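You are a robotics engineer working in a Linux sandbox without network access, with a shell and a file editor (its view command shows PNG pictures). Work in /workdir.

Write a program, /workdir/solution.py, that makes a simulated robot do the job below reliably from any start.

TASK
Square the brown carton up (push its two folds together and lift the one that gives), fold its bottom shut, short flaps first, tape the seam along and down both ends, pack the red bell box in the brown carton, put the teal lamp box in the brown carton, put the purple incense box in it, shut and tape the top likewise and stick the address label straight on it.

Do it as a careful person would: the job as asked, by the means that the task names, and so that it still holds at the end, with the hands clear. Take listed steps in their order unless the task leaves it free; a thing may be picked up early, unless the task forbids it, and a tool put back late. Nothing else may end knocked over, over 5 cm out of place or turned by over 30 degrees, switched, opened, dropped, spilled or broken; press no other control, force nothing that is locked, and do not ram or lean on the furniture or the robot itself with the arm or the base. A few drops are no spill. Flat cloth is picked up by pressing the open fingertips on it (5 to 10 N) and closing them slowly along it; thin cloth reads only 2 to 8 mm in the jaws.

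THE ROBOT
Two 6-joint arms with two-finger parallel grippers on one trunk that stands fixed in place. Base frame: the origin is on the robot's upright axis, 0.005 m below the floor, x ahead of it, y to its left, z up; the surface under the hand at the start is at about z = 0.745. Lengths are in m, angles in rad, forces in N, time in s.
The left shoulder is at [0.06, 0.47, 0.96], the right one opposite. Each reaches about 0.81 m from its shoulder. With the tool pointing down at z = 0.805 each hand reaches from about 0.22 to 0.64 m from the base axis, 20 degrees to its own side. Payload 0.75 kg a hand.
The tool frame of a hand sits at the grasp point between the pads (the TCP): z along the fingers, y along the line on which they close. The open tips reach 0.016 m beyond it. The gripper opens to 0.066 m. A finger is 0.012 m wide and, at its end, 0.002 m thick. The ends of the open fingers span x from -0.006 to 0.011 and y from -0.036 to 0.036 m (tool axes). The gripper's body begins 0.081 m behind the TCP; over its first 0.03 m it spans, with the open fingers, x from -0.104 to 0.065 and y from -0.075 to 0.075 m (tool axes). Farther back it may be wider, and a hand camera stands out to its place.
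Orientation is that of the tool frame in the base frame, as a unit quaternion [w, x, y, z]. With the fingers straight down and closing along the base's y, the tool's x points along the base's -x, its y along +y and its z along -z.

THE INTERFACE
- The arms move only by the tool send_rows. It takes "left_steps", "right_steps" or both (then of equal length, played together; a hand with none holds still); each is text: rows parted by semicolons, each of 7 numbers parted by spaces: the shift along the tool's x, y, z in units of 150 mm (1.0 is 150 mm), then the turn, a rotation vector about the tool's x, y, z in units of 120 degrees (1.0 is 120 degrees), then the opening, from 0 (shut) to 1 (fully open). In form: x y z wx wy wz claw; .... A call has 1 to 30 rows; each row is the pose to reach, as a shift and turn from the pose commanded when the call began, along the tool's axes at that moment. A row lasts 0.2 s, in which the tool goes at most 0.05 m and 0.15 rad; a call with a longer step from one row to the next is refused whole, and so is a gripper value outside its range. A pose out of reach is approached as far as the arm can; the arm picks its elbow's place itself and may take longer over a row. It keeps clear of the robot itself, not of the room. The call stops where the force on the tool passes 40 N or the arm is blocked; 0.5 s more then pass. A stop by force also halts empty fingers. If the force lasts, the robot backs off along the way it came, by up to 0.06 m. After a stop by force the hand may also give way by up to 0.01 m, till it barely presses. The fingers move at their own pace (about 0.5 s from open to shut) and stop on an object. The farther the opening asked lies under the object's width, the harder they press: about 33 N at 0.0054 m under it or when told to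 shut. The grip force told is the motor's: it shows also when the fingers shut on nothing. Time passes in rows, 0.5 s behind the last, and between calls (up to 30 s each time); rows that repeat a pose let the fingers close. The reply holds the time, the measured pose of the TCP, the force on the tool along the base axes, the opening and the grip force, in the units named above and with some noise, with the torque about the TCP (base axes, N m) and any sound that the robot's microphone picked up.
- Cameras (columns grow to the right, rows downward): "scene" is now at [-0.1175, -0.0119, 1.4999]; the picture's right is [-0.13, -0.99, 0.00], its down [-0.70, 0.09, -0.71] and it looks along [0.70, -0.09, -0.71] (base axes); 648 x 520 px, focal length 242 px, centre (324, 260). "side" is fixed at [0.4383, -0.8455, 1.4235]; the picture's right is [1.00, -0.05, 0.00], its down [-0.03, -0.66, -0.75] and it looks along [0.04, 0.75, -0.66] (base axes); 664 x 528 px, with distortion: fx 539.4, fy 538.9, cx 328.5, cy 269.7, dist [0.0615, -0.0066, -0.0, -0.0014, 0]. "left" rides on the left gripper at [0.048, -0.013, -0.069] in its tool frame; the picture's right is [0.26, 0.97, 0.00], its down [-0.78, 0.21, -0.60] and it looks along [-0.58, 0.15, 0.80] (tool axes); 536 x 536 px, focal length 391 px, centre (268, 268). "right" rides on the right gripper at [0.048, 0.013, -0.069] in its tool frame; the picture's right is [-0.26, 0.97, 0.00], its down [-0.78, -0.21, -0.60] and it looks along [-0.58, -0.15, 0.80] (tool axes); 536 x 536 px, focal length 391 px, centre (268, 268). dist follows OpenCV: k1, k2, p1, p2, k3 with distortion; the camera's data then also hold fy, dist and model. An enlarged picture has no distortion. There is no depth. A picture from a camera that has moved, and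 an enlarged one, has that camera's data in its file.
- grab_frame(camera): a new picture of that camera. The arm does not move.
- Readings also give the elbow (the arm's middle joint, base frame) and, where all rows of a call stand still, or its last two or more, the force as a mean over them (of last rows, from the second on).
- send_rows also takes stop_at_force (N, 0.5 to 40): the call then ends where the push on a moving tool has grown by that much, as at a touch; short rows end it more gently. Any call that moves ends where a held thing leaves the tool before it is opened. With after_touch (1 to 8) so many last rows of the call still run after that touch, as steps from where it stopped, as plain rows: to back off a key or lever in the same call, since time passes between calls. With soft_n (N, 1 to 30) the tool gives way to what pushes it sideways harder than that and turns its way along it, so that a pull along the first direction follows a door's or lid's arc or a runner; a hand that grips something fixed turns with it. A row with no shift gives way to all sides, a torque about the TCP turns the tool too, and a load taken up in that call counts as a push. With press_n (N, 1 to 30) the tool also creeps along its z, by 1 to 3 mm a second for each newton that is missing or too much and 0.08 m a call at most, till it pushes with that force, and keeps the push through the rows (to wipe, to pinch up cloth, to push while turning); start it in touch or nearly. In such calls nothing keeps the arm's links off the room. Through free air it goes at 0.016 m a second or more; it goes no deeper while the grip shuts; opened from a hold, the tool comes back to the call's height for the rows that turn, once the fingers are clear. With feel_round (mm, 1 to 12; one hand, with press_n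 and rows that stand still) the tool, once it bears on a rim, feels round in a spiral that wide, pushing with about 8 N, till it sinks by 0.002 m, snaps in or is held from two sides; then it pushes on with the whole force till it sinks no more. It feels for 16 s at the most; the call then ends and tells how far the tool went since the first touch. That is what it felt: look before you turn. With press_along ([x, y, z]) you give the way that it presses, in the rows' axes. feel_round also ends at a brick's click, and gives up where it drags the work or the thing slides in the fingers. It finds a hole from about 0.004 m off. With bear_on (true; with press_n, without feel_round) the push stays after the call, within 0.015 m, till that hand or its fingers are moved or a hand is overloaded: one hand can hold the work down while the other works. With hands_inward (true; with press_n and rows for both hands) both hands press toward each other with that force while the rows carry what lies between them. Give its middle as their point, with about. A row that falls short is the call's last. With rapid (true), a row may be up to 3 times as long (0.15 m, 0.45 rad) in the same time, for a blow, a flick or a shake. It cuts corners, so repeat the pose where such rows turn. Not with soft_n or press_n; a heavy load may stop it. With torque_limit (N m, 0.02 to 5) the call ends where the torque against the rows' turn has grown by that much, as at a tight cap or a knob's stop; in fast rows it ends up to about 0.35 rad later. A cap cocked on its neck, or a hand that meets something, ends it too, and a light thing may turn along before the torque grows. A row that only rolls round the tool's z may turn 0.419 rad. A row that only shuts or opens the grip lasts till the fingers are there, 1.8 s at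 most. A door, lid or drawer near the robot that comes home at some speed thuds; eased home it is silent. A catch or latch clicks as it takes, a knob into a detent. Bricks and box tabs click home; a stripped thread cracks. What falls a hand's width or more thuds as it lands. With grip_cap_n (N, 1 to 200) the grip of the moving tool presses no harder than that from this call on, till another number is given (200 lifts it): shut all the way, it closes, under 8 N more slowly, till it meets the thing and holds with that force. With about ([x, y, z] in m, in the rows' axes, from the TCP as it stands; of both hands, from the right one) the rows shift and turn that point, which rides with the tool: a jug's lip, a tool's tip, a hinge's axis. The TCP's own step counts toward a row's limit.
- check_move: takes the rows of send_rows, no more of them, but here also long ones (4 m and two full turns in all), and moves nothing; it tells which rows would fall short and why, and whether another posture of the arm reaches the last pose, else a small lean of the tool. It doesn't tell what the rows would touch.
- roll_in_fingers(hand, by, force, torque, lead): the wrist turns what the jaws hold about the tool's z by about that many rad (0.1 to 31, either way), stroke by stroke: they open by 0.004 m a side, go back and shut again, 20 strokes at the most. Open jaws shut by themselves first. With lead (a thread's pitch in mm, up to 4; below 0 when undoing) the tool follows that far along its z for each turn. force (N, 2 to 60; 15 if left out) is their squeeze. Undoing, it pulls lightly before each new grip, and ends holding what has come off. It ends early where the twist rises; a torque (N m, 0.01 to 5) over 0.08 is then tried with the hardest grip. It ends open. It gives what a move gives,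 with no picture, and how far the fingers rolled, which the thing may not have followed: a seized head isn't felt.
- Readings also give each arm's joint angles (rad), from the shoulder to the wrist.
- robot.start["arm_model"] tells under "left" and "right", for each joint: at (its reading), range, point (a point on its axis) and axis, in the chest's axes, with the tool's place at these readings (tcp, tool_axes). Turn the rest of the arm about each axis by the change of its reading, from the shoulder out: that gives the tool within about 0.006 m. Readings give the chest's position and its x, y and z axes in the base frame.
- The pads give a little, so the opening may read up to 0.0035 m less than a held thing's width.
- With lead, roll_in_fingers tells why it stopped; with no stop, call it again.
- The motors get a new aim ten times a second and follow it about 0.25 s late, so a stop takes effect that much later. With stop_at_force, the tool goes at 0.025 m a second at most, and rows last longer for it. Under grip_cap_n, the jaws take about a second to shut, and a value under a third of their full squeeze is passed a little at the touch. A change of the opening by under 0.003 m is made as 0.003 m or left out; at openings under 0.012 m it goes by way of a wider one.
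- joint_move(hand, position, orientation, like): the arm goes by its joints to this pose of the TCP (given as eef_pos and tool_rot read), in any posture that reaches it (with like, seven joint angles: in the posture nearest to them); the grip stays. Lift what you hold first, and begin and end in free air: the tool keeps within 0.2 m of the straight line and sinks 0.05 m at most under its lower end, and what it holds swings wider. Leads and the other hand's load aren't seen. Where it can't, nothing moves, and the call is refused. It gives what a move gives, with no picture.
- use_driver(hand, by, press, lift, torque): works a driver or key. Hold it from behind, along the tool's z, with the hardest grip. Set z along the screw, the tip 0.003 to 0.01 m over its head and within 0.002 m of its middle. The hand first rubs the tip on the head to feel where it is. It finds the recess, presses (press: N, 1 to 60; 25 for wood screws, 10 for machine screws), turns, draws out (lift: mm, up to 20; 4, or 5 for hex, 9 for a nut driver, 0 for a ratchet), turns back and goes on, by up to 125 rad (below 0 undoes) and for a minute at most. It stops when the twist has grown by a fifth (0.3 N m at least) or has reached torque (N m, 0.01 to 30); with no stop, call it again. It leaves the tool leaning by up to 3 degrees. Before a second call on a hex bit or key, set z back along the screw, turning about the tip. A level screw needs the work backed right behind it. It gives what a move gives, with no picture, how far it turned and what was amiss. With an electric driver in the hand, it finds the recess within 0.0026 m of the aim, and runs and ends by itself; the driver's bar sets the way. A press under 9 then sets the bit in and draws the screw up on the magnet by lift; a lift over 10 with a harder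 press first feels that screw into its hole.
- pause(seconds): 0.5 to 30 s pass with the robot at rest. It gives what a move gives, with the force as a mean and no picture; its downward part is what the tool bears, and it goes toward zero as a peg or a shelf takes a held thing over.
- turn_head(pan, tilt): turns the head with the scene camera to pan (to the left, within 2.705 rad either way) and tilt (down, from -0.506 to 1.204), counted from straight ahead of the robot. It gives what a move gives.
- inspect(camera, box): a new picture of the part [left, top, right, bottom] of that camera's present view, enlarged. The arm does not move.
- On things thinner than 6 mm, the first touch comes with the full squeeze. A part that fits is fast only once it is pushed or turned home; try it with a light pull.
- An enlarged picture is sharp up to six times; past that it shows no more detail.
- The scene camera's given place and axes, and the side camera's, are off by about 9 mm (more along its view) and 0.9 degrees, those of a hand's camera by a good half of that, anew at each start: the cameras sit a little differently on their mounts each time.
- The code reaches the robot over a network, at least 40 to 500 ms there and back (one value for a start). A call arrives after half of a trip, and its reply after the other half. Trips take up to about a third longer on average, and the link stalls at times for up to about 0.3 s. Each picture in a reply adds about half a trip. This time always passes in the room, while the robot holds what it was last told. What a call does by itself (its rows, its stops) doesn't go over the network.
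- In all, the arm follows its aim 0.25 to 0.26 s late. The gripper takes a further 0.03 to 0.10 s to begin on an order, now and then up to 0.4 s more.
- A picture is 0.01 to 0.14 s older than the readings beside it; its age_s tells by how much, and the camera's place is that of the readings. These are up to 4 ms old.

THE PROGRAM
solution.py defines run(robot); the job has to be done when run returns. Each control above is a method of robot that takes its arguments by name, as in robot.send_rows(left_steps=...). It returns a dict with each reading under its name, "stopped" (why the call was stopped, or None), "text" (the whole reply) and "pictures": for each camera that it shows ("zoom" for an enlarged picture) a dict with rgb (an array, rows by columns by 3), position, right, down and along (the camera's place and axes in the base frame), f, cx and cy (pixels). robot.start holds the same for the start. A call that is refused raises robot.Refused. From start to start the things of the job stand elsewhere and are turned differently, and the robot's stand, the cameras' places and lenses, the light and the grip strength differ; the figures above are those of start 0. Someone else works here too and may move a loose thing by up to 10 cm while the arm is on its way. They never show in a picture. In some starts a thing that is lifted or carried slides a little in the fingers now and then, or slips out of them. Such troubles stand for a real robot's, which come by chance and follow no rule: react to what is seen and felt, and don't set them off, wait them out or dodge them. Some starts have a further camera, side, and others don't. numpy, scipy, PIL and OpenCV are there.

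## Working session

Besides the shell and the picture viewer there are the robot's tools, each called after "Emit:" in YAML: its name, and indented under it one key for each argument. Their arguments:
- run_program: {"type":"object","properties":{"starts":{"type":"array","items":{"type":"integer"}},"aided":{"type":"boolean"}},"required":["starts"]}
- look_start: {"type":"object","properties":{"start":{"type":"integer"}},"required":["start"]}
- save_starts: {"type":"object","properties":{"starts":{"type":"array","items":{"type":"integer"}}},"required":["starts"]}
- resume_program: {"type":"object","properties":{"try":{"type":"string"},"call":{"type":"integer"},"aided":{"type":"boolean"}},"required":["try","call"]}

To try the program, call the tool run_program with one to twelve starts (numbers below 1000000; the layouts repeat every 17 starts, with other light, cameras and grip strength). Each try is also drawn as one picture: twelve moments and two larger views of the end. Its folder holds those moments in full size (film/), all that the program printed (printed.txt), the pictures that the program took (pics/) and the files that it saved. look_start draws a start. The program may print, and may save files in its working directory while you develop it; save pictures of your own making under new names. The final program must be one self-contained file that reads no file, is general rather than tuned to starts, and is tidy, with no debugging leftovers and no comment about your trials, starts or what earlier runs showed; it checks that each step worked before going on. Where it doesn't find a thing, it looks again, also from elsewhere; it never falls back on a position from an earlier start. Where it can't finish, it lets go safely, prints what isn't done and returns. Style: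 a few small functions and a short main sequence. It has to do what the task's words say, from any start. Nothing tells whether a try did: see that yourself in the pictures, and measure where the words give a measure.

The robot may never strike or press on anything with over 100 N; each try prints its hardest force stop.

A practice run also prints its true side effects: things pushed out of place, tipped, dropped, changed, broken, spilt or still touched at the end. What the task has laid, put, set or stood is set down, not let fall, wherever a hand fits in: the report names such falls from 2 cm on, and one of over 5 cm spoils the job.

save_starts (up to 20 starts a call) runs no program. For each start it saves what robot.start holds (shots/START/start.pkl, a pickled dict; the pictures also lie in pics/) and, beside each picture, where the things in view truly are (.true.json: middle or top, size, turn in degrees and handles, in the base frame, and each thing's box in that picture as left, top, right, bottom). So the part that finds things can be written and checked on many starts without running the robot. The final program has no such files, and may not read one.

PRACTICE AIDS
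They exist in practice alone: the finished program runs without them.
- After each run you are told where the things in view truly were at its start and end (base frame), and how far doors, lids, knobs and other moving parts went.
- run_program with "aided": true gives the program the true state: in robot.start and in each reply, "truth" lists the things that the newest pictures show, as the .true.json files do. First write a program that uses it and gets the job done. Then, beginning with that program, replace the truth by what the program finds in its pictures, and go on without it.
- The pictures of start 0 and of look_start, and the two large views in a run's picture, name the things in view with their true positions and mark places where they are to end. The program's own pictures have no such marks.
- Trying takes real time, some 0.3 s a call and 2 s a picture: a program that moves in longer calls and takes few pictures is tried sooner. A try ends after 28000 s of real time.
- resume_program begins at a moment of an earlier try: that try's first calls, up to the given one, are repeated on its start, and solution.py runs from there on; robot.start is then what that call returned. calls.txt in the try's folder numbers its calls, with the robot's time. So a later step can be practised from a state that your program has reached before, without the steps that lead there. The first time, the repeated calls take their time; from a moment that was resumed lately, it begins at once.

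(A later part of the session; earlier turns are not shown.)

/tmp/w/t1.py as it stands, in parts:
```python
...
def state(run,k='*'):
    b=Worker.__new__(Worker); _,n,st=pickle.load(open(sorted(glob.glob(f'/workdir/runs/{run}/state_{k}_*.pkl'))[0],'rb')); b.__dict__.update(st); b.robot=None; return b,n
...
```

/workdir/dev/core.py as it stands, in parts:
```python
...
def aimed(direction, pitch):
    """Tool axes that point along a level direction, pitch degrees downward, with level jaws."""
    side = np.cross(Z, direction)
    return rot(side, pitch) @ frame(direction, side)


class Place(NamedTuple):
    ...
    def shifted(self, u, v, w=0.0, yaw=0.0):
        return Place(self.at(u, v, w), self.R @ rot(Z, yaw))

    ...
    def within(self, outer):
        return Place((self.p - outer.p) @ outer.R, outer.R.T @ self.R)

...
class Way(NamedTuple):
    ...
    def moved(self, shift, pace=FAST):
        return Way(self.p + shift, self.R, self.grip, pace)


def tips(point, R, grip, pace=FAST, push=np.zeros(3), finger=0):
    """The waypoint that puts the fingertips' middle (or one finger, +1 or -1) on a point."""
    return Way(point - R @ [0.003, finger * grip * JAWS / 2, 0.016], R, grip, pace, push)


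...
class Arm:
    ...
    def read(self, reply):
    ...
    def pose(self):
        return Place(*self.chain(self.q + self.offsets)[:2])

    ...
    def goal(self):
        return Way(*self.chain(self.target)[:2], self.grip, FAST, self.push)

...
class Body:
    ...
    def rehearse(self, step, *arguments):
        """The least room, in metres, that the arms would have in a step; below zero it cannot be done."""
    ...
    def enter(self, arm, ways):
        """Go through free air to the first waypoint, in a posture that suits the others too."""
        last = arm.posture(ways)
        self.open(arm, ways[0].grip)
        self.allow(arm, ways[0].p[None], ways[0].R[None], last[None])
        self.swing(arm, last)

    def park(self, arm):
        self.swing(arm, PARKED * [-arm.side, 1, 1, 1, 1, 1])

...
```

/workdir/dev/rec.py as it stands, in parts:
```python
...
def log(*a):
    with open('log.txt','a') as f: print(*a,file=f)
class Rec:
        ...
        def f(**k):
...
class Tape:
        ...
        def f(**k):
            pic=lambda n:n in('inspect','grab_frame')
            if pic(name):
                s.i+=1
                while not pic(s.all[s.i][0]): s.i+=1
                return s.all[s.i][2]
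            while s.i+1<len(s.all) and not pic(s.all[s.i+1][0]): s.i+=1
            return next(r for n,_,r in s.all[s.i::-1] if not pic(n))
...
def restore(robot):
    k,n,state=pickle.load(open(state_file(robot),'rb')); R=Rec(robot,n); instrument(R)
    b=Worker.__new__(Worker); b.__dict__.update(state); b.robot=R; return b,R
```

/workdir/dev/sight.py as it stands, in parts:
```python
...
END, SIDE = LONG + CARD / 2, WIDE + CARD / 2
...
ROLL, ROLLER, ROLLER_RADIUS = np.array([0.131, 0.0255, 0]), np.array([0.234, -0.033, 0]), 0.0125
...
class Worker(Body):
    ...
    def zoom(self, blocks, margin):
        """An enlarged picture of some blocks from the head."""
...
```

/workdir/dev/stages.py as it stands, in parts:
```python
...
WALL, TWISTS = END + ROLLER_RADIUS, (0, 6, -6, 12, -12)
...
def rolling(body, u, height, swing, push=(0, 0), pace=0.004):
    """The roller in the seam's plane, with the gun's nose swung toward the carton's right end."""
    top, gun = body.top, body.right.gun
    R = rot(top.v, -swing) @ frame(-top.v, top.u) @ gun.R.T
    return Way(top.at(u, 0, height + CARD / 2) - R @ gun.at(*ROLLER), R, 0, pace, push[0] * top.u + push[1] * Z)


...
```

```bash
cd /workdir && cat dev/rec.py; cat solution.py; cat show.sh; cat /tmp/w/t1.py; cat /tmp/w/t3.py; ls runs | tail -5; cat runs/074*/log.txt | tail -70
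```

```text
"""Record / replay robot replies, stage-wise resume (practice only)."""
import pickle,os,time,copy,traceback,glob,sys
import numpy as np
from stages import *
import sight,stages,core
np.set_printoptions(precision=4, suppress=True, linewidth=200)
def log(*a):
    with open('log.txt','a') as f: print(*a,file=f)
class Rec:
    def __init__(s,robot,n=0):
        s.robot,s.start,s.Refused,s.n,s.truth=robot,robot.start,robot.Refused,n,{}; s.f=open('replies.pkl','wb'); s.keep('start',{},s.start)
    def keep(s,name,k,r):
        if s.f: pickle.dump((name,k,r),s.f); s.f.flush()
        s.time=r.get('time_s',getattr(s,'time',0))
        for t in r.get('truth') or []: s.truth[t['name']]=dict(t,n=s.n)
    time=0
    def __getattr__(s,name):
        if name.startswith('_'): raise AttributeError(name)
        def f(**k):
            try: r=getattr(s.robot,name)(**k)
            except s.Refused as e: log(f'[{s.n}] REFUSED',name,e); raise
            s.n+=1; s.keep(name,k,r)
            extra=[l for l in r['text'].split('\n') if not l.startswith(('left_','right_','chest','head pan','time_s','left joints allow','right joints allow','taken','stops so far','stopped in')) and 'of its own' not in l]
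            if extra or r['stopped']: log(f'[{s.n}] {where()}:',r['stopped'] or '',*extra)
            if 'left_eef_pos' in r:
                with open('trace.txt','a') as g: print(s.n,round(s.time),where(),*[f"| {a[0]} F{np.round(r[a+'_wrist_force']).astype(int)} w{r[a+'_width']*1000:.0f}" for a in ('left','right')],s.parts(),file=g)
            return r
        return f
    def parts(s):
        c=s.truth.get('brown carton')
        return (f"{c['centre']} y{c['yaw']} t{c['tilt']} " if c and c['n']==s.n else '')+' '.join(''.join(w[0] for w in k.split()[2:])+f"={t['now']:.0f}" for k,t in sorted(s.truth.items()) if 'now' in t and t['n']==s.n and abs(t['now'])>1.5 and k[13:] not in('back wall','right wall'))
def where():
    return '/'.join(f'{x.name}:{x.lineno}' for x in [x for x in traceback.extract_stack() if 'stages' in x.filename and x.name[0]!='<'][-1:])
class Tape:
    Refused=KeyError
    def __init__(s,run):
        s.all=[]; f=open(f'/workdir/runs/{run}/replies.pkl','rb')
        try:
            while 1: s.all.append(pickle.load(f))
        except EOFError: pass
        s.start=s.all[0][2]; s.i=0
    def __getattr__(s,name):
        if name.startswith('_'): raise AttributeError(name)
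        def f(**k):
            pic=lambda n:n in('inspect','grab_frame')
            if pic(name):
                s.i+=1
                while not pic(s.all[s.i][0]): s.i+=1
                return s.all[s.i][2]
            while s.i+1<len(s.all) and not pic(s.all[s.i+1][0]): s.i+=1
            return next(r for n,_,r in s.all[s.i::-1] if not pic(n))
        return f
def az(P): return np.degrees(np.arctan2(P.R[1,0],P.R[0,0]))
def draw(view,blocks,hiders,name,edges=None):
    im=np.ascontiguousarray(view.rgb[...,::-1]); o,sp,n=outline(view,blocks,hiders)
    for p in view.pixels(on_blocks(blocks,o,sp)): cv2.circle(im,tuple((p*16).astype(int).tolist()),10,(255,0,0),-1,cv2.LINE_AA,4)
    os.makedirs(os.path.dirname(name),exist_ok=True); cv2.imwrite(name,im)
def instrument(R):
    rf,fd,ch=sight.refine,Worker.find,Body.choose; last={}
    def refine(view,shape,*a):
        out=rf(view,shape,*a); last['s']=last.get('s',[])+[round(float(out[1]),2)]
        if len(a[3])<6: draw(view,shape(*out[0]),a[2],f'p/{R.n:03d}.png')
        return out
    def find(b,name,shape,guess,*a,**k):
        if not b.robot: return fd(b,name,shape,guess,*a,**k)
        last['s']=[]
        try: out=fd(b,name,shape,guess,*a,**k)
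        except Failed: log(f'[{R.n}] NOT FOUND',name,last['s']); raise
        P=out[0]; d=P.within(guess); t=R.truth.get({'tape gun':'red tape gun','tape gun in the hand':'red tape gun'}.get(name,'brown carton' if 'carton' in name else name)); err=''
        if t and t['n']>=R.n-2:
            G=getattr(b,'gauge',BASE); c=G.at(*np.ravel(t.get('handles') or t['centre'])); e=P.p-c
            if 'standing' in name:
                far=WIDE*rot(Z,out[1])@X+[0,CARD/2,0]; e=min((P.at(*s*far[:2],-HALF)-c for s in(1,-1)),key=norm)
            err=f"err{(e*1000).round().astype(int)[:3 if 'hand' in name or 'standing' in name else 2]} {(az(P)-az(G)-t['yaw']+45)%90-45:.0f}"
        log(f'[{R.n}] {name}',last['s'],f'moved{(d.p*1000).round().astype(int)[:2]} {az(d):.0f}',*[round(float(x),3 if x<1 else 1) for x in out[1:]],err,R.parts().split(' t')[-1] if 'carton' in name else '')
        return out
    def choose(b,step,options):
        t=time.process_time(); o=ch(b,step,options)
        if b.robot:
            P=o if isinstance(o,Place) else None
            log('   chose',getattr(step,'func',step).__name__,(P.within(b.board).p[:2].round(2),round(az(P.within(b.board))),'az',round(az(P))) if P else [x for x in o if not isinstance(x,Place)] if isinstance(o,tuple) else o,'room',round(1000*b.rehearse(step,o)),f'cpu {time.process_time()-t:.0f}')
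        return o
    def calibrate(b,mat):
        M=sight.calibrate(b,mat); c=R.truth.get('brown carton')
        if c:
            w=R.truth.get('brown carton right wall'); d=np.subtract(w['centre'],c['centre']) if w else rot(Z,c['yaw'])@X
            b.gauge=M@BASE.within(Place(np.r_[c['centre'][:2],M.p[2]],rot(Z,np.degrees(np.arctan2(d[1],d[0]))))); log('   gauge',((M.p-c['centre']+.00175*Z)*1000).round(1),round(az(b.gauge),2),(1000*b.left.stand).round(),(1000*b.right.stand).round())
        return M
    sight.refine,Worker.find,Body.choose,stages.calibrate=refine,find,choose,calibrate
STEPS=['survey','square','set_square','fold_flaps','take_gun','lay_tape','return_gun','turn_upright','pack','fold_flaps','take_gun','lay_tape','return_gun','stick_label']
def state_file(robot):
    t=robot.start.get('time_s',1e9); s=os.getcwd().split('_')[-1]
    if t<1: return None
    return min(sorted(glob.glob(f'/workdir/runs/*_{s}/state_*_t*.pkl'))[::-1],key=lambda f:abs(float(f[:-4].split('_t')[-1])-t))
def drive(robot,last=99):
    resume=state_file(robot)
    if resume: log('resume',resume[14:],robot.start.get('time_s'))
    if resume:
        k,n,state=pickle.load(open(resume,'rb')); R=Rec(robot,n); instrument(R)
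        b=Worker.__new__(Worker); b.__dict__.update(state); b.robot=R
    else: k=0; R=Rec(robot); instrument(R); b=Worker(R)
    for i in range(k,min(last+1,len(STEPS))):
        pickle.dump((i,R.n,{a:v for a,v in b.__dict__.items() if a!='robot'}),open(f'state_{i}_{R.n}_t{R.time:.1f}.pkl','wb'))
        log(f'== {i} {STEPS[i]} call {R.n} t={R.time:.0f}')
        try: getattr(stages,STEPS[i])(b)
        except Exception as e:
            log('FAILED',repr(e),' < '.join(f'{x.name}:{x.lineno}' for x in traceback.extract_tb(e.__traceback__)[::-1] if 'rec.py' not in x.filename),R.parts()); break
        b.wait(0.5)
    else: pickle.dump((i+1,R.n,{a:v for a,v in b.__dict__.items() if a!='robot'}),open(f'state_{i+1}_{R.n}_t{R.time:.1f}.pkl','wb')); log(f'== end call {R.n} t={R.time:.0f}')
    return b
def restore(robot):
    k,n,state=pickle.load(open(state_file(robot),'rb')); R=Rec(robot,n); instrument(R)
    b=Worker.__new__(Worker); b.__dict__.update(state); b.robot=R; return b,R
import sys; sys.path.insert(0,'/workdir/dev')
from rec import *
def run(robot):
    b,R=restore(robot); l,r=b.arms; top=b.top; b.zoom(b.work,.03)
    def go(*rows,show=True):
        b.heard=[]; b.go(r,*[rolling(b,*x) for x in rows]); g=(r.pose@r.gun).shifted(*ROLLER).within(top); c=(b.gauge.at(*R.truth['brown carton']['centre'])-top.p)@top.R
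        return f"({g.p[0]*1000:.0f},{g.p[2]*1000:.0f}) c{c[0]*1000:.0f} {''.join(x[0] for x in b.heard)}"
    log(go((0.22, 0.04, -20,(0,0),FAST),(WALL + 0.02, -0.04, -63,(0,0),STEADY)))
    log(go((WALL,-.046,-63)),*[go((WALL,-.046,-63,(-f,0))) for f in (3,6,8)],*[go((WALL,z,-65,(-8,0))) for z in np.linspace(-.04,-.004,7)])
    log(go((WALL + 0.005, 0.02, -60),(0.118, 0.022, -8, (0, 0), STEADY), (0.118, ROLLER_RADIUS, -8, (0, -9))),*[go((u, ROLLER_RADIUS, -8, (0, -9))) for u in np.linspace(.11,0,12)])
    b.go(l,l.goal.moved(0.04*Z-0.03*top.u)); b.park(l)
    log(go((-0.118, ROLLER_RADIUS, -8, (0, -9),.0025)),go((-END, 0.022, 0), (-WALL, 0.022, 35, (0, 0), STEADY),(-WALL - 0.008, 0.002, 66, (0, 0), STEADY)))
    press = tips(top.at(-.07, 0.066, 0.004), aimed(rot(Z, -35) @ top.u, 38) @ rot(Z, -30), 0, SLOW, -13 * Z); above = press.moved(0.03 * Z + 0.01 * (top.v - top.u))
    b.enter(l,[above,press]); b.go(l,press)
    log(*[go((-WALL,-.004,66,(f,0))) for f in (0,4,8)],*[go((-WALL,-.012,66,(f,0))) for f in (8,11)],*[go((-WALL,-.03,66,(f,0))) for f in (8,11,14,17)],*[go((-WALL,z,66,(12,0))) for z in (-.04,-.046,-.05)])
#!/bin/bash
# show.sh N : logs of the last N runs
cd /workdir; for d in $(ls -d runs/* | tail -${1:-1}); do echo "#### $d"; cat $d/log.txt | grep -v "${2:-^$}" | cut -c1-300 | sed 's/  */ /g'; done
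import sys; sys.path.insert(0,'/workdir/dev')
from rec import *
def state(run,k='*'):
    b=Worker.__new__(Worker); _,n,st=pickle.load(open(sorted(glob.glob(f'/workdir/runs/{run}/state_{k}_*.pkl'))[0],'rb')); b.__dict__.update(st); b.robot=None; return b,n
if __name__=='__main__':
  b,n=state(sys.argv[1],1); T=Tape(sys.argv[1])
  for i,(name,k,r) in enumerate(T.all[:40]):
    if 'left_eef_pos' in r:
        b.left.read(r); b.right.read(r); l=b.left.pose.shifted(.003,.033,.016).within(b.mat); q=b.right.pose.shifted(.003,0,.016).within(b.mat)
        if l.p[2]<.03: print(n+i,((l.p+LONG*X)*1000).round(1),np.degrees(np.arcsin(l.R[:2,2])).round(),((q.p-.29*X)*1000).round(1),np.degrees(np.arcsin(q.R[:2,2])).round())
from t1 import *
run,k=sys.argv[1],int(sys.argv[2]); b,n=state(run,k); n0=min(int(f.split('_')[-2]) for f in glob.glob(f'/workdir/runs/{run}/state_*')); n0*=n0>4; T=Tape(run)
for i,(name,kw,r) in list(enumerate(T.all))[n-n0:n-n0+40]:
    if 'right_steps' in kw:
        b.right.read(r); g=(b.right.pose@b.right.gun).shifted(*ROLLER).within(b.top)
        print(n0+i,kw['right_steps'].count(';')+1,(g.p*1000).round(),'swing',round(np.degrees(np.arctan2(g.u[0],-g.u[2]))),'axis',np.degrees(g.R[[0,2],2]).round(),re.findall('heard.*',r['text']))
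070_start6
071_start3
072_start3
073_start3
074_start3
(156,-40) c-2 
[215] :  heard: rip
[219] :  heard: rip
(137,-47) c-2  (137,-48) c-2  (135,-50) c-4  (133,-51) c-5  (133,-50) c-5  (132,-40) c-5 r (132,-35) c-5  (132,-30) c-5  (131,-23) c-5  (131,-18) c-5 r (131,-12) c-5 
[221] :  heard: rip
[224] :  heard: rip
[226] :  heard: rip
[228] :  heard: rip
[230] :  heard: rip
[232] :  heard: rip
[234] :  heard: rip
(119,13) c-2 r (108,12) c-2  (97,12) c-2 r (87,12) c-2  (76,11) c-2 r (67,12) c-2  (57,12) c-2 r (46,12) c-2  (36,12) c-2 r (26,12) c-2  (16,12) c-2 r (6,12) c-2  (-4,11) c-2 r
[238] :  heard: rip, rip, rip, rip
[239] :  heard: rip
(-124,10) c-18 rrrrr (-146,3) c-0 
(-136,-4) c-0  (-132,-5) c-0  (-130,-5) c-0  (-130,-12) c-0  (-128,-14) c-0  (-127,-32) c-0  (-128,-33) c-0  (-126,-34) c-0  (-123,-35) c-0  (-123,-42) c-0  (-123,-48) c-0  (-123,-53) c-0 
```

```bash
cd /workdir && cat dev/sight.py; ls runs/074_start3 runs/074_start3/film
```

```text
from core import *

# ---------------------------------------------------------------- shapes of the things, as lists of blocks

# The carton: half its inner length and width, half a wall's height, a flap's length, the card.
LONG, WIDE, HALF, FLAP, CARD = 0.12, 0.085, 0.0507, 0.086, 0.0035
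END, SIDE = LONG + CARD / 2, WIDE + CARD / 2
OPEN, SHUT = (0,) * 4, (90,) * 4
BOARD = 0.012
# In the gun's axes (from the middle of its handle: toward the roller, toward the roll, up as it lies).
ROLL, ROLLER, ROLLER_RADIUS = np.array([0.131, 0.0255, 0]), np.array([0.234, -0.033, 0]), 0.0125


class Item(NamedTuple):
    """A box to pack: its size and hue, its place along the carton and the hand's lean there."""
    name: str
    size: tuple
    hue: float
    slot: float
    lean: float


ITEMS = [Item("red bell box", (0.05, 0.05, 0.075), 355, -0.056, 24), Item("teal lamp box", (0.052, 0.052, 0.06), 180, 0.004, 24),
         Item("purple incense box", (0.13, 0.042, 0.036), 285, -0.032, -15)]


def standing(place, length, width, height):
    return place.block((-length / 2, -width / 2, 0), (length / 2, width / 2, height))


def ring(place, radius):
    return [place.turned(Z, angle).block((-0.004, radius, 0), (0.004, radius, 0)) for angle in range(0, 360, 20)]


def carton_shape(top, angle=90, upper=OPEN, lower=OPEN):
    """top is the middle of the opening, angle that of the near left corner. Flaps count near, right, far, left."""
    blocks, slant = [], WIDE * rot(Z, angle) @ X
    for k, (middle, heading) in enumerate([(-slant, 0), (LONG * X, angle), (slant, 180), (-LONG * X, 180 + angle)]):
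        wall = top.shifted(*middle[:2], -HALF, heading).shifted(0, -CARD / 2)
        half, hinge = (WIDE, HALF - 0.004) if k % 2 else (LONG, HALF)
        blocks.append(wall.block((-half, -CARD / 2, -hinge), (half, CARD / 2, hinge)))
        for end, fold in ((1, upper[k]), (-1, lower[k])):
            if fold is not None:
                flap = wall.shifted(0, 0, end * hinge).turned(X, end * (90 - fold))
                blocks.append(flap.block((0.003 - half, 0, -CARD / 2), (half - 0.003, FLAP, CARD / 2)))
    return blocks


def mouth(mat, angle):
    """The near opening of the carton that lies on its side. mat is the table under the lowest wall's middle."""
    rise = WIDE * rot(Y, -angle) @ X
    return mat.shifted(rise[0], -HALF, CARD + rise[2]).turned(X, 90)


def lying_shape(mat, angle, lower=OPEN):
    return carton_shape(mouth(mat, angle), angle, OPEN, lower)


def flat_shape(mat):
    return lying_shape(mat, 2)


def item_shape(item, place, height):
    """An item that stands on the side which makes it most nearly this high."""
    height, *others = sorted(item.size, key=lambda side: abs(side - height))
    return [standing(place, max(others), min(others), height)]


def board_shape(board):
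    return [standing(board, 0.2, 0.32, BOARD), *label_shape(board.shifted(0, -0.096, 0.087))]


def label_shape(label):
    return [standing(label, 0.076, 0.114, 0), standing(label.shifted(0, 0.026, -0.075), 0.118, 0.116, 0.074)]


def gun_shape(gun):
    face = gun.shifted(*ROLL + 0.024 * Z)
    return [gun.block((-0.058, -0.01, -0.015), (0.058, 0.01, 0.015)), *ring(face, 0.0542), *ring(face, 0.0382),
            *ring(gun.shifted(*ROLLER + 0.027 * Z), ROLLER_RADIUS)]


# ---------------------------------------------------------------- sight

class View(NamedTuple):
    """A picture with its camera: place (axes right, down, along), focal length and centre."""
    place: Place
    f: float
    centre: np.ndarray
    rgb: np.ndarray
    heed: np.ndarray = np.float32(1)

    def pixels(self, points):
        seen = (points - self.place.p) @ self.place.R
        return self.centre + self.f * seen[..., :2] / np.maximum(seen[..., 2:], 0.01)

    def scale(self, point):
        """Pixels to a metre at a point."""
        return self.f / max((point - self.place.p) @ self.place.R[:, 2], 0.05)

    def slopes(self, blur):
        """The colours' change from pixel to pixel, across and down, as a share of the brightness there."""
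        soft = cv2.GaussianBlur(self.rgb.astype(np.float32), (0, 0), blur)
        light = cv2.GaussianBlur(soft.sum(axis=2), (0, 0), 20)[..., None] + 40
        return [self.heed * slope / light for slope in np.gradient(soft, axis=(1, 0))]

    def only(self, hue):
        """This view without fine light print, in which only the edges of what has this hue count."""
        plain = cv2.morphologyEx(self.rgb, cv2.MORPH_OPEN, np.ones((7, 7)))
        hsv = cv2.cvtColor(cv2.blur(plain, (3, 3)).astype(np.float32), cv2.COLOR_RGB2HSV)
        mask = (np.abs((hsv[..., 0] - hue + 180) % 360 - 180) < (14 if hue > 340 else 40)) & (hsv[..., 1] > 0.35)
        mask = cv2.medianBlur((mask & (hsv[..., 2] > 20)).astype(np.float32), 5)
        return self._replace(rgb=plain, heed=cv2.dilate(mask, np.ones((9, 9)))[..., None])


def outline(view, blocks, hiders):
    """Points on the blocks' edges that the camera sees, with the edges' normals in the picture and their blocks."""
    spots = []
    for k, (_, _, half) in enumerate(blocks):
        for along, corner in itertools.product(range(3), [(0, 1, 1), (0, 1, -1), (0, -1, 1), (0, -1, -1)]):
            count = int(half[along] / 0.003)
            spots += [(k, along, *np.roll(np.r_[(2 * n + 1) / count - 1, corner[1:]], along) * half) for n in range(count)]
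    spots = np.unique(spots, axis=0)
    owners, along, spots = spots[:, 0].astype(int), spots[:, 1].astype(int), spots[:, 2:]
    points = on_blocks(blocks, owners, spots)
    middles, axes, halves = map(np.array, zip(*blocks, *hiders))
    inside = np.einsum("nbi,bij->nbj", points[:, None] - middles, axes)
    toward = np.einsum("ni,bij->nbj", view.place.p - points, axes) + 1e-9
    hull = np.sign(toward) * (halves - 0.0002)
    hidden = np.maximum(((-hull - inside) / toward).max(axis=2), 0) < np.minimum(((hull - inside) / toward).min(axis=2), 1)
    joined = (np.abs(inside) < halves + 0.0002).all(axis=2)[:, :len(blocks)].sum(axis=1) > 1
    pixels = view.pixels(points)
    normals = unit(view.pixels(points + 0.001 * axes[owners, :, along]) - pixels)[:, ::-1] * [1, -1]
    shown = ~hidden.any(axis=1) & ~joined & ((pixels > 3) & (pixels < np.array(view.rgb.shape[1::-1]) - 4)).all(axis=1)
    return owners[shown], spots[shown], normals[shown]


def on_blocks(blocks, owners, spots):
    middles, axes, _ = map(np.array, zip(*blocks))
    return middles[owners] + np.einsum("nij,nj->ni", axes[owners], spots)


class Edges:
    """The picture's edges next to a shape's outline, looked for about reach metres to both sides."""

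    def __init__(self, view, blocks, hiders, reach):
        owners, spots, normals = outline(view, blocks, hiders)
        if len(spots) < 20:
            raise Failed("a thing is hidden from the camera")
        points = on_blocks(blocks, owners, spots)
        steps = np.linspace(-2.5, 2.5, 101)
        self.width = max(reach * view.scale(points.mean(axis=0)), 1.0)
        lines = view.pixels(points)[:, None] + self.width * steps[:, None] * normals[:, None]
        across, down = (cv2.remap(slope, lines.astype(np.float32), None, cv2.INTER_CUBIC)
                        for slope in view.slopes(0.8 + self.width / 10))
        strength = norm(across * normals[:, None, :1] + down * normals[:, None, 1:])
        peaks = (strength > 0.003) & (strength >= np.roll(strength, 1, 1)) & (strength >= np.roll(strength, -1, 1))
        appeal = peaks * np.sqrt(strength) * np.exp(-steps ** 2 / 2) * (np.abs(steps) < 2.4)
        found = appeal.any(axis=1)
        self.sought, self.owners, self.spots, self.normals = len(spots), owners[found], spots[found], normals[found]
        self.pixels, self.strength = (values[found, appeal[found].argmax(axis=1)] for values in (lines, strength))

    def misfit(self, view, blocks):
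        """How far each edge lies from the outline, in widths of the search."""
        off = view.pixels(on_blocks(blocks, self.owners, self.spots)) - self.pixels
        return (off * self.normals).sum(axis=1) / self.width


def search(view, shape, guess, reach, yaw, forms):
    """The place and form, on a grid round a guess, at which a shape's outline meets most edges."""
    scale = view.scale(guess.p)
    across, down = view.slopes(max(1.0, 0.0012 * scale))
    spread = np.ones((1 + 2 * round(0.0015 * scale),) * 2)
    planes = np.array([np.pad(cv2.dilate(np.tanh(norm(across * np.cos(a) + down * np.sin(a)) * scale / 30), spread), 1)
                       for a in np.arange(8) * np.pi / 8])
    steps = np.arange(-reach, reach + 0.002, 0.004)
    shifts = np.array([(u, v, 0) for u in steps for v in steps])
    best = (-1, guess, forms[0])
    for form in forms:
        blocks = shape(guess, *form)
        owners, spots, normals = outline(view, blocks, [])
        some = slice(None, None, 1 + len(spots) // 250)
        points = (on_blocks(blocks, owners[some], spots[some]) - guess.p) @ guess.R
        angles = np.arctan2(normals[some, 1], normals[some, 0])
        for turned in np.linspace(-yaw, yaw, 3 + 2 * int(2.5 * yaw * norm(points).max())) if len(points) else []:
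            pixels = view.pixels(guess.p + (points @ rot(Z, turned).T + shifts[:, None]) @ guess.R.T)
            columns, rows = np.clip(pixels + 1.5, 0, np.array(planes.shape[:0:-1]) - 1).astype(int).T
            scores = planes[np.round((angles - np.radians(turned)) * 8 / np.pi).astype(int)[:, None] % 8, rows, columns].mean(axis=0)
            if scores.max() > best[0]:
                best = scores.max(), guess.shifted(*shifts[scores.argmax()], turned), form
    return best[1:]


def refine(view, shape, place, form, hiders, free=(0, 1, 5)):
    """Fit a shape's place, in the free ones of its six ways, and its form to the picture's edges."""
    def changed(x):
        return place.nudged(x[:len(free)] @ np.eye(6)[list(free)]), *(form + 100 * x[len(free):])

    x = np.zeros(len(free) + len(form))
    for reach in (0.006, 0.006, 0.003, 0.0015, 0.001) if len(free) == 6 else (0.003, 0.0015, 0.001):
        edges = Edges(view, shape(*changed(x)), hiders, reach)
        x = least_squares(lambda x: np.r_[edges.misfit(view, shape(*changed(x))), x], x, loss="cauchy", f_scale=0.5).x
    share = (np.abs(edges.misfit(view, shape(*changed(x)))) < 1) @ np.minimum(edges.strength / 0.012, 1) / edges.sought
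    return changed(x), share, edges


class Worker(Body):
    """The body with its cameras, and what it knows of how they sit on their mounts."""

    def __init__(self, robot):
        super().__init__(robot)
        self.mounts = {camera: np.zeros(6) for camera in ("scene", "left", "right")}
        self.call("turn_head", pan=-0.2, tilt=0.9)
        self.wide = self.take("grab_frame", camera="scene")
        self.lenses = {arm.name: self.take("grab_frame", camera=arm.name).place.within(arm.told) for arm in self.arms}

    def take(self, control, **arguments):
        """A picture with its camera's place as told."""
        picture, = self.call(control, **arguments)["pictures"].values()
        axes = Rotation.from_matrix(np.column_stack([picture["right"], picture["down"], picture["along"]])).as_matrix()
        return View(Place(np.array(picture["position"]), axes), picture["f"],
                    np.array([picture["cx"], picture["cy"]]) - 0.5, picture["rgb"])

    def lens(self, arm, q):
        """Where a hand's camera truly is at these readings of the joints."""
        return Place(*arm.chain(q + arm.offsets)[:2]) @ self.lenses[arm.name].nudged(self.mounts[arm.name])

    def corrected(self, view):
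        return view._replace(place=self.wide.place.nudged(self.mounts["scene"]) @ view.place.within(self.wide.place))

    def zoom(self, blocks, margin):
        """An enlarged picture of some blocks from the head."""
        corners = [middle + axes @ ((half + margin) * signs) for middle, axes, half in blocks
                   for signs in itertools.product((-1, 1), repeat=3)]
        pixels, size = self.wide.pixels(np.array(corners)), np.array(self.wide.rgb.shape[1::-1])
        half = size / 2 * np.clip((np.ptp(pixels, axis=0) / size).max(), 0.15, 1)
        middle = np.clip((pixels.min(axis=0) + pixels.max(axis=0)) / 2, half, size - half)
        return self.corrected(self.take("inspect", camera="scene", box=np.r_[middle - half, middle + half].astype(int).tolist()))

    def peek(self, arm, blocks, _):
        """A picture from a hand's camera, which goes over the blocks for it if that hand is free."""
        before, free = arm.target, arm.grip > 0 and not arm.push.any()
        for q in self.viewpoints(arm, blocks[0][0], int(free)):
            self.swing(arm, q)
        view = self.take("grab_frame", camera=arm.name)._replace(place=self.lens(arm, arm.q))
        if free:
            self.swing(arm, before)
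        return view

    def viewpoints(self, arm, target, count):
        """Joint angles, far apart from each other, at which a hand's camera looks at a point."""
        chance, hand, found = np.random.default_rng(1), BASE.within(self.lenses[arm.name]), []
        for _ in range(500):
            sight = rot(Z, chance.uniform(0, 360)) @ rot(X, chance.uniform(0, 45)) @ -Z
            p, R = Place(target - chance.uniform(0.33, 0.44) * sight, frame(sight, X)).turned(Z, chance.uniform(0, 360)) @ hand
            q = arm.posture([Way(p, R, 1)])[None]
            if arm.room(p[None], R[None], q) > 0.02 and self.gaps(arm, q) > 0.06 and abs(q[0, 4]) > 0.3:
                found.append(q[0])
        chosen, weights = [arm.target], np.array([3, 3, 3, 1, 2, 0.7])
        for _ in range(min(count, len(found))):
            chosen.append(max(found, key=lambda q: norm(weights * (chosen - q)).min()))
        return sorted(chosen[1:], key=lambda q: q[5])

    def fit(self, view, shape, guess, reach, yaw, forms=((),), free=(0, 1, 5)):
        """A shape's place and form near a guess, the share of its outline that the picture bears out, and the edges."""
        balls = [ball for arm in self.arms for centres, radii in [arm.balls(arm.q[None] + arm.offsets, loaded=False)]
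                 for ball in zip(centres[0], radii)]
        hiders = [block for name, block in self.blocks.items() if name in ("platform", "feeder", *ITEMS)]
        hiders += [(centre, np.eye(3), np.full(3, 0.8 * radius)) for centre, radius in balls
                   if (centre - view.place.p) @ view.place.R[:, 2] > 1.5 * radius]
        return refine(view, shape, *search(view, shape, guess, reach, yaw, forms), hiders, free)

    def find(self, name, shape, guess, reach, yaw, forms=((),), hue=None):
        """A thing's place and form. Where it is not near the guess, look farther round, then from the hands."""
        if not self.robot:
            return guess, *forms[0]
        blocks = [block for form in forms for block in shape(guess, *form)]
        for more, look in enumerate([self.zoom, self.zoom, partial(self.peek, self.right), partial(self.peek, self.left)]):
            reach, yaw = (max(reach, 0.12), max(yaw, 30)) if more else (reach, yaw)
            with suppress(Failed):
                view = look(blocks, 0.7 * reach)
                found, share, _ = self.fit(view.only(hue) if hue else view, shape, guess, reach, yaw, forms)
                if share > 0.45:
                    return found
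        raise Failed(f"the {name} is not to be seen")


# ---------------------------------------------------------------- calibration

def sightings(body, arm, mat):
    """The flat carton's edges as a hand's camera sees them from several sides."""
    for q in body.viewpoints(arm, mat.at(WIDE, 0), 9):
        body.swing(arm, q)
        view = body.take("grab_frame", camera=arm.name)
        with suppress(Failed):
            _, share, edges = body.fit(view, flat_shape, mat, 0.06, 9, free=range(6))
            if share > 0.35:
                yield arm, arm.q, view, edges
    body.park(arm)


def calibrate(body, mat):
    """Find the arms' offsets, the cameras' mounts and the carton's place that make all its pictures agree."""
    overview = body.zoom(flat_shape(mat), 0.02)
    seen = [*sightings(body, body.right, mat), *sightings(body, body.left, mat)]
    body.check(len(seen) >= 14, "the hands' cameras do not see the carton")
    spreads = np.array([[0.01, 0.01, 0.01, 0.05, 0.05, 0.05]] * 2 + [[0.005, 0.005, 0.001] * 2]
                       + [[0.005] * 3 + [0.006] * 3] * 2 + [[0.008] * 3 + [0.012] * 3, [1, 1, 1, 0, 0, 1]])

    def adopt(x):
        body.left.offsets, body.right.offsets, stands, *mounts, change = x.reshape(-1, 6) * spreads
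        body.left.stand, body.right.stand = stands.reshape(2, 3)
        body.mounts = dict(zip(("left", "right", "scene"), mounts))
        views = [view._replace(place=body.lens(arm, q)) for arm, q, view, _ in seen]
        return views + [body.corrected(overview)], flat_shape(mat.nudged(change))

    def misfits(x):
        views, blocks = adopt(x)
        return np.concatenate([found.misfit(view, blocks) for found, view in zip(edges, views)])

    x, edges = np.zeros(spreads.size), [found for *_, found in seen + [body.fit(overview, flat_shape, mat, 0.008, 1)]]
    for slack, reach in [(20, None), (3, None), (0.5, 0.002), (0.5, 0.001), (0.5, None)]:
        x = least_squares(lambda x: np.r_[slack * np.arctan(misfits(x) / slack), 2 * x], x, ftol=1e-4).x
        views, blocks = adopt(x)
        edges = [Edges(view, blocks, [], reach) for view in views] if reach else edges
    body.check(np.median(np.abs(misfits(x))) < 0.6, "the cameras disagree about the carton")
    for arm in body.arms:
        arm.halt()
    return mat.nudged(x[-6:] * spreads[-1])
runs/074_start3:
calls.txt
film
film.png
log.txt
pics
printed.txt
replies.pkl
solution.py
trace.txt

runs/074_start3/film:
00_202s.png
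01_226s.png
02_240s.png
03_275s.png
04_314s.png
05_354s.png
06_374s.png
07_426s.png
08_478s.png
09_537s.png
10_565s.png
11_623s.png
```

View /workdir/runs/074_start3/film.png

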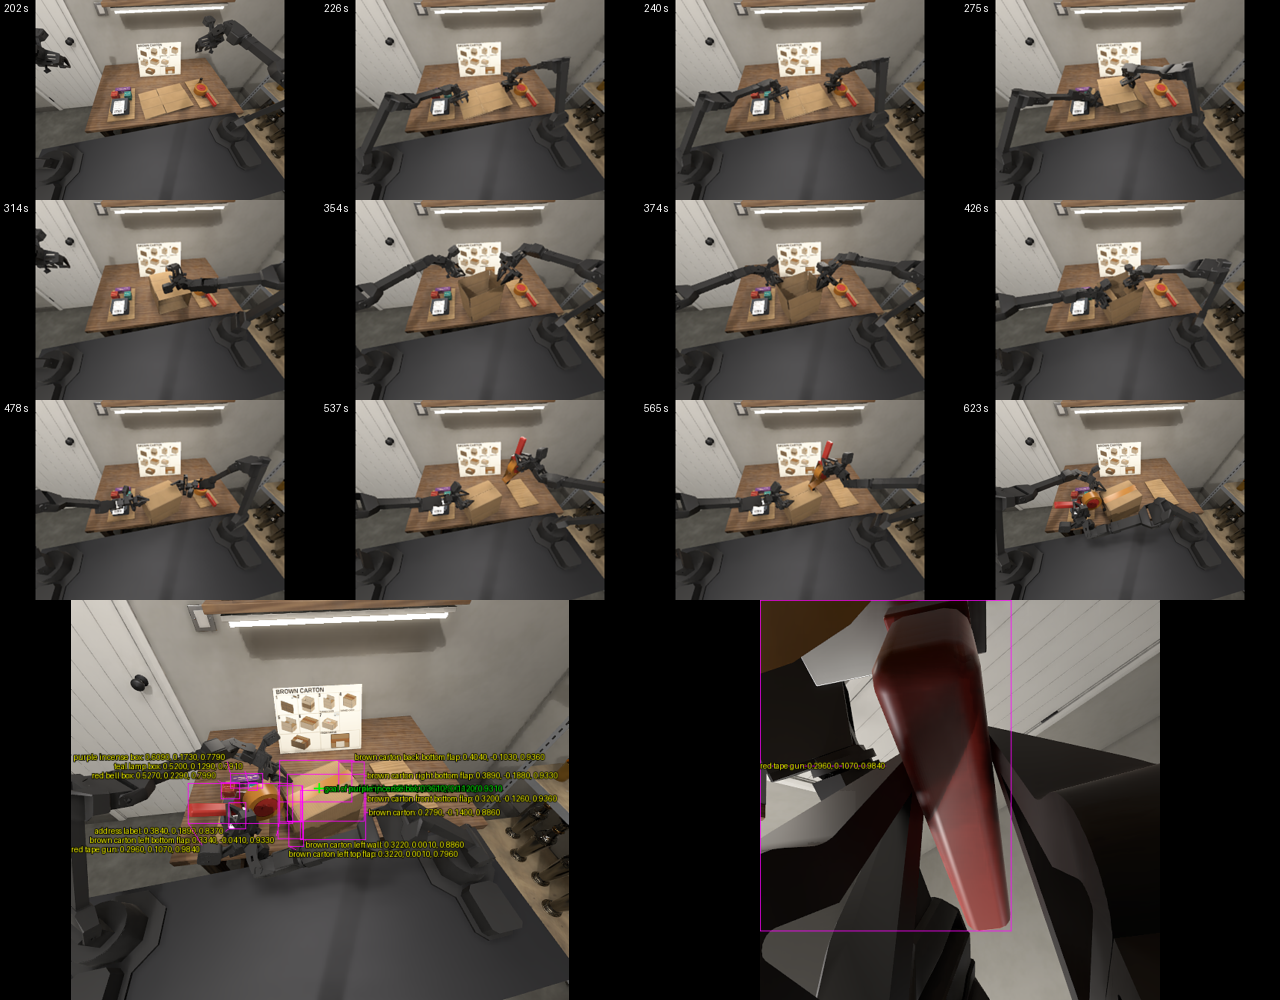

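```bash
cd /workdir && tail -22 runs/074_start3/trace.txt; grep -n "def gunpose" -A22 dev/dbg.py; cat > /tmp/w/t4.py <<'E'
from t1 import *
T=Tape('074_start3')
for t in T.all[-1][2]['truth']:
    if 'gun' in t['name'] or 'tape' in t['name']: print(t)
E
cd /tmp/w && python3 t4.py
```

```text
236 583  | l F[ 2 -1 -6] w66 | r F[-3 -8  2] w22 [0.278, -0.138, 0.886] y-71.0 t90 bbf=90 fbf=90 lbf=90 lw=88 rbf=90
237 584  | l F[ 2 -2 -7] w66 | r F[-2 -9  2] w22 [0.278, -0.138, 0.886] y-71.0 t90 bbf=90 fbf=90 lbf=90 lw=88 rbf=90
238 590  | l F[ 0 -2 -6] w66 | r F[ -2 -11   2] w22 [0.278, -0.138, 0.886] y-71.0 t90 bbf=90 fbf=90 lbf=90 lw=88 rbf=90
239 595  | l F[ 1 -2 -6] w66 | r F[ -2 -11   2] w22 [0.271, -0.124, 0.895] y-71.0 t89 bbf=90 fbf=90 lbf=90 lw=88 rbf=90
240 601  | l F[ 0 -2 -6] w66 | r F[  0 -21  -4] w22 [0.279, -0.14, 0.886] y-71.0 t90 bbf=90 fbf=90 lbf=90 lw=88 rbf=90
241 602  | l F[ 1 -1 -6] w66 | r F[  0 -23  -3] w22 [0.279, -0.14, 0.886] y-71.0 t90 bbf=90 fbf=90 lbf=90 lw=88 rbf=90
242 604  | l F[ 8 -1  4] w0 | r F[  0 -24  -3] w22 [0.279, -0.14, 0.886] y-71.0 t90 bbf=90 fbf=90 lbf=90 lw=88 rbf=90
243 608  | l F[-12  10  -1] w0 | r F[  0 -23  -4] w22 [0.279, -0.14, 0.886] y-71.0 t90 bbf=90 fbf=90 lbf=90 lw=88 rbf=90
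244 609  | l F[-12  10  -1] w0 | r F[ -1 -24  -3] w22 [0.279, -0.14, 0.886] y-71.0 t90 bbf=90 fbf=90 lbf=90 lw=88 rbf=90
245 611  | l F[ 0  4 22] w0 | r F[  0 -23  -3] w22 [0.279, -0.14, 0.886] y-71.0 t90 bbf=90 fbf=90 lbf=90 lw=88 rbf=90
246 612  | l F[ 1  2 23] w0 | r F[ 1 26 -8] w22 [0.279, -0.14, 0.886] y-71.0 t90 bbf=90 fbf=90 lbf=90 lw=88 rbf=90
247 613  | l F[ 2  2 23] w0 | r F[  1   8 -10] w22 [0.279, -0.14, 0.886] y-71.0 t90 bbf=90 fbf=90 lbf=90 lw=88 rbf=90
248 614  | l F[ 2  2 24] w0 | r F[ 0 19 -9] w22 [0.279, -0.14, 0.886] y-71.0 t90 bbf=90 fbf=90 lbf=90 lw=88 rbf=90
249 615  | l F[ 1  2 22] w0 | r F[0 4 1] w22 [0.279, -0.14, 0.886] y-71.0 t90 bbf=90 fbf=90 lbf=90 lw=88 rbf=90
250 616  | l F[ 2  2 23] w0 | r F[-2  4  0] w22 [0.279, -0.14, 0.886] y-71.0 t90 bbf=90 fbf=90 lbf=90 lw=88 rbf=90
251 617  | l F[ 3  2 24] w0 | r F[1 5 1] w22 [0.279, -0.14, 0.886] y-71.0 t90 bbf=90 fbf=90 lbf=90 lw=88 rbf=90
252 618  | l F[ 1  1 22] w0 | r F[-1  7  0] w22 [0.279, -0.14, 0.886] y-71.0 t90 bbf=90 fbf=90 lbf=90 lw=88 rbf=90
253 619  | l F[ 2  2 23] w0 | r F[-2  6  0] w22 [0.279, -0.14, 0.886] y-71.0 t90 bbf=90 fbf=90 lbf=90 lw=88 rbf=90
254 620  | l F[ 2  1 23] w0 | r F[-1  1 -1] w22 [0.279, -0.14, 0.886] y-71.0 t90 bbf=90 fbf=90 lbf=90 lw=88 rbf=90
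255 621  | l F[ 3  3 22] w0 | r F[0 2 0] w22 [0.279, -0.14, 0.886] y-71.0 t90 bbf=90 fbf=90 lbf=90 lw=88 rbf=90
256 622  | l F[ 2  2 22] w0 | r F[0 4 0] w22 [0.279, -0.14, 0.886] y-71.0 t90 bbf=90 fbf=90 lbf=90 lw=88 rbf=90
257 623  | l F[ 1  2 23] w0 | r F[ 0 -2 -1] w22 [0.279, -0.14, 0.886] y-71.0 t90 bbf=90 fbf=90 lbf=90 lw=88 rbf=90
83:def gunpose(b):
84-    """gun origin and axes in the right tool frame, from the truth"""
85-    t=b.truth['red tape gun']; p,R=b.right.pose; h=R.T@(np.array(t['handles'][0])-p); d=R.T@(np.array(t['centre'])-t['handles'][0])
86-    sy=np.sign(d[1]); d[1]=0; x=unit(d); y=sy*Y
87-    return h,np.column_stack([x,y,np.cross(x,y)])
88-ROLLER=np.array([0.234,-0.033,0])
89-def gunway(G,point,u,t,push=0,pace=0.005):
90-    """roller centre on point, gun y about u, nose swung t degrees toward +u"""
91-    x=-Z*np.cos(np.radians(t))+u*np.sin(np.radians(t)); y=u*np.cos(np.radians(t))+Z*np.sin(np.radians(t))
92-    R=np.column_stack([x,y,np.cross(x,y)])@G[1].T
93-    return Way(point-R@(G[0]+G[1]@ROLLER),R,0,pace,push+np.zeros(3))
94-def roller(b,C,u):
95-    v=np.cross(Z,u); t=b.truth['red tape gun']; h=np.array(t['handles'][0]); d=t['centre']-h; a=np.arctan2(d@u,-d[2])-np.arctan2(17,93)
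96-    x=-Z*np.cos(a)+u*np.sin(a); y=u*np.cos(a)+Z*np.sin(a); q=h+0.234*x-0.033*y-C
97-    log('      roller',round(q@u,4),round(q@v+2.5*d@v,4),round(q[2],4),'t',np.degrees(a).round(1),'yaw',t['yaw'],'tilt',t['tilt'],'' if t['n']==b.n else 'OLD')
98-def truetop(b,z,guess):
99-    if not hasattr(b.robot,'send_rows'): return Place(np.r_[guess.p[:2],z],guess.R)
100-    T=b.truth; c=(np.array(T['brown carton']['centre'])+T['brown carton back wall']['centre'])/2; c[2]=z
101-    if min(T['brown carton']['n'],T['brown carton back wall']['n'])<b.n: log('OLD truth')
102-    log('   box',c.round(4),T['brown carton']['yaw'],'off',((c-guess.p)@guess.R*1000).round()[:2],np.degrees(rotvec(guess.R.T@rot(Z,T['brown carton']['yaw'])))[2].round(1))
103-    return Place(c,rot(Z,T['brown carton']['yaw']))
{'name': 'red tape gun', 'centre': [0.296, 0.107, 0.984], 'size': [0.307, 0.125, 0.058], 'yaw': -73.0, 'tilt': 89, 'foot_top_z': [0.851, 1.117], 'handles': [[0.27, 0.192, 1.018]]}
```

```bash
cd /tmp/w && cat > t3.py <<'E'
from t1 import *
run,k=sys.argv[1],int(sys.argv[2]); b,n=state(sys.argv[3] if len(sys.argv)>3 else run,k); fs=glob.glob(f'/workdir/runs/{run}/state_*'); n0=min(int(f.split('_')[-2]) for f in fs) if fs else n; n0*=n0>4; T=Tape(run)
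G=b.gauge; top=b.top
for i,(name,kw,r) in list(enumerate(T.all))[n-n0:n-n0+60]:
    if 'right_steps' in kw:
        b.right.read(r); g=(b.right.pose@b.right.gun).shifted(*ROLLER).within(b.top); tt={t['name']:t for t in r.get('truth') or []}; s=''
        if 'red tape gun' in tt:
            t=tt['red tape gun']; h=(G.at(*t['handles'][0])-top.p)@top.R; c=(G.at(*t['centre'])-top.p)@top.R; d=c-h; a=np.arctan2(d[0],-d[2])-np.arctan2(17,93.5)
            x=np.array([np.sin(a),0,-np.cos(a)]); y=np.array([np.cos(a),0,np.sin(a)]); q=h+.234*x-.033*y; q[1]+=2.5*d[1]
            hh=(b.right.pose@b.right.gun).within(top).p
            s=f'true{(q*1000).round()} {np.degrees(a):.0f} dh{((h-hh)*1000).round()}'
        print(n0+i,kw['right_steps'].count(';')+1,(g.p*1000).round(),'sw',round(np.degrees(np.arctan2(g.u[0],-g.u[2]))),'ax',np.degrees(g.R[[0,2],2]).round(),s,*re.findall('heard.*',r['text']))
E
python3 t3.py 074_start3 5 073_start3 | sed 's/  */ /g' | awk 'NR%3==1 || NR>26'
```

```text
209 20 [156. 1. -40.] sw -62 ax [-0. 0.] true[156. 18. -39.] -62 dh[ 1. -1. 1.]
212 1 [135. -1. -50.] sw -61 ax [ 0. -0.] true[137. 15. -51.] -60 dh[ 1. -0. 1.]
215 2 [132. -4. -40.] sw -62 ax [1. 0.] true[135. 12. -46.] -60 dh[ 0. -1. 1.] heard: rip
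218 2 [131. -5. -23.] sw -62 ax [1. 1.] true[135. 11. -30.] -60 dh[ 0. -0. 2.]
221 30 [118. -2. 13.] sw -8 ax [0. 1.] true[120. 10. 13.] -7 dh[-1. -2. 1.] heard: rip
224 3 [97. -0. 12.] sw -9 ax [-0. 1.] true[93. 6. 14.] -10 dh[ 0. -2. 1.] heard: rip
227 3 [67. -1. 12.] sw -10 ax [0. 1.] true[64. 3. 13.] -10 dh[-0. -1. 1.]
230 3 [36. 0. 12.] sw -10 ax [0. 0.] true[31. 3. 14.] -11 dh[-0. -2. 1.] heard: rip
233 3 [ 6. -1. 12.] sw -10 ax [-0. 1.] true[ 1. 1. 13.] -11 dh[-0. -2. 0.]
238 30 [-78. -0. 12.] sw -10 ax [-0. 0.] true[-82. -0. 13.] -11 dh[ 0. -2. -0.] heard: rip, rip, rip, rip
239 18 [-124. -2. 10.] sw -9 ax [0. 1.] true[-130. -3. 13.] -11 dh[ 0. -2. 0.] heard: rip
240 30 [-142. -1. 4.] sw 59 ax [0. 0.] true[-146. -3. -2.] 58 dh[-1. -5. -1.]
241 2 [-146. -0. 3.] sw 64 ax [0. 0.] true[-150. -0. -2.] 63 dh[-1. -5. -1.]
246 3 [-136. 1. -4.] sw 65 ax [0. 0.] true[-139. -2. -9.] 64 dh[-1. -5. -1.]
247 1 [-132. 3. -5.] sw 64 ax [-1. 0.] true[-136. 2. -10.] 63 dh[-1. -5. -1.]
248 1 [-130. 4. -5.] sw 64 ax [-1. 0.] true[-134. 1. -11.] 63 dh[-1. -5. -1.]
249 3 [-130. 4. -12.] sw 63 ax [-1. 0.] true[-134. 4. -18.] 62 dh[-0. -5. -0.]
250 1 [-128. 6. -14.] sw 63 ax [-2. 0.] true[-134. 3. -21.] 61 dh[-1. -5. -0.]
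251 5 [-127. 5. -32.] sw 63 ax [-2. 0.] true[-133. 1. -39.] 61 dh[-0. -4. -1.]
252 1 [-128. 5. -33.] sw 63 ax [-2. 0.] true[-133. 1. -40.] 61 dh[-1. -4. -1.]
253 1 [-126. 7. -34.] sw 63 ax [-2. 0.] true[-132. 4. -43.] 61 dh[ 0. -5. -1.]
254 1 [-123. 8. -35.] sw 63 ax [-3. 1.] true[-133. 6. -49.] 59 dh[ 0. -5. 0.]
255 3 [-123. 7. -42.] sw 63 ax [-3. 1.] true[-132. 5. -56.] 59 dh[ 1. -5. 0.]
256 2 [-123. 6. -48.] sw 63 ax [-3. 1.] true[-132. 5. -62.] 59 dh[ 1. -4. 0.]
257 2 [-123. 7. -53.] sw 64 ax [-3. 1.] true[-134. 6. -69.] 59 dh[ 1. -4. 1.]
```

```bash
cd /workdir && cat > solution.py <<'E'
import sys; sys.path.insert(0,'/workdir/dev')
from rec import *
def run(robot):
    b,R=restore(robot); l,r=b.arms; top=b.top; b.zoom(b.work,.03)
    def go(*rows,show=True):
        b.heard=[]; b.go(r,*[rolling(b,*x) for x in rows]); return ''.join(x[0] for x in b.heard)
    go((0.22, 0.04, -20,(0,0),FAST),(WALL + 0.02, -0.04, -63,(0,0),STEADY))
    go((WALL,-.04,-63),(WALL,-.04,-63,(-10,0)),(WALL,-.004,-67,(-10,0)),(WALL + 0.005, 0.02, -60))
    go((0.118, 0.022, -8, (0, 0), STEADY), (0.118, ROLLER_RADIUS, -8, (0, -9)),(0, ROLLER_RADIUS, -8, (0, -9)))
    b.go(l,l.goal.moved(0.04*Z-0.03*top.u)); b.park(l)
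    go((-0.108, ROLLER_RADIUS, -8, (0, -9),.0025)),go((-END, 0.022, 0), (-WALL, 0.022, 35, (0, 0), STEADY),(-WALL - 0.008, 0.002, 66, (0, 0), STEADY))
    b.zoom(b.work,.0)
    press = tips(top.at(-.07, 0.066, 0.004), aimed(rot(Z, -35) @ top.u, 38) @ rot(Z, -30), 0, SLOW, -13 * Z); above = press.moved(0.03 * Z + 0.01 * (top.v - top.u))
    b.enter(l,[above,press]); b.go(l,press)
    for s in (66,72,78,84):
        room=b.rehearse(lambda d:d.go(d.right,rolling(d,-WALL-.005,-.01,s)))
        log(s,room)
        if room<-.002: break
        if any([go((-WALL-.005,-.01,s)),go((-WALL,-.01,s,(6,0))),go((-WALL,-.01,s,(12,0))),go((-WALL,-.016,s,(12,0)))]): break
    b.zoom(b.work,.0)
    go((-WALL,-.03,s,(12,0))),go((-WALL,-.042,s,(12,0)))
E
```

```text
(no output)
```

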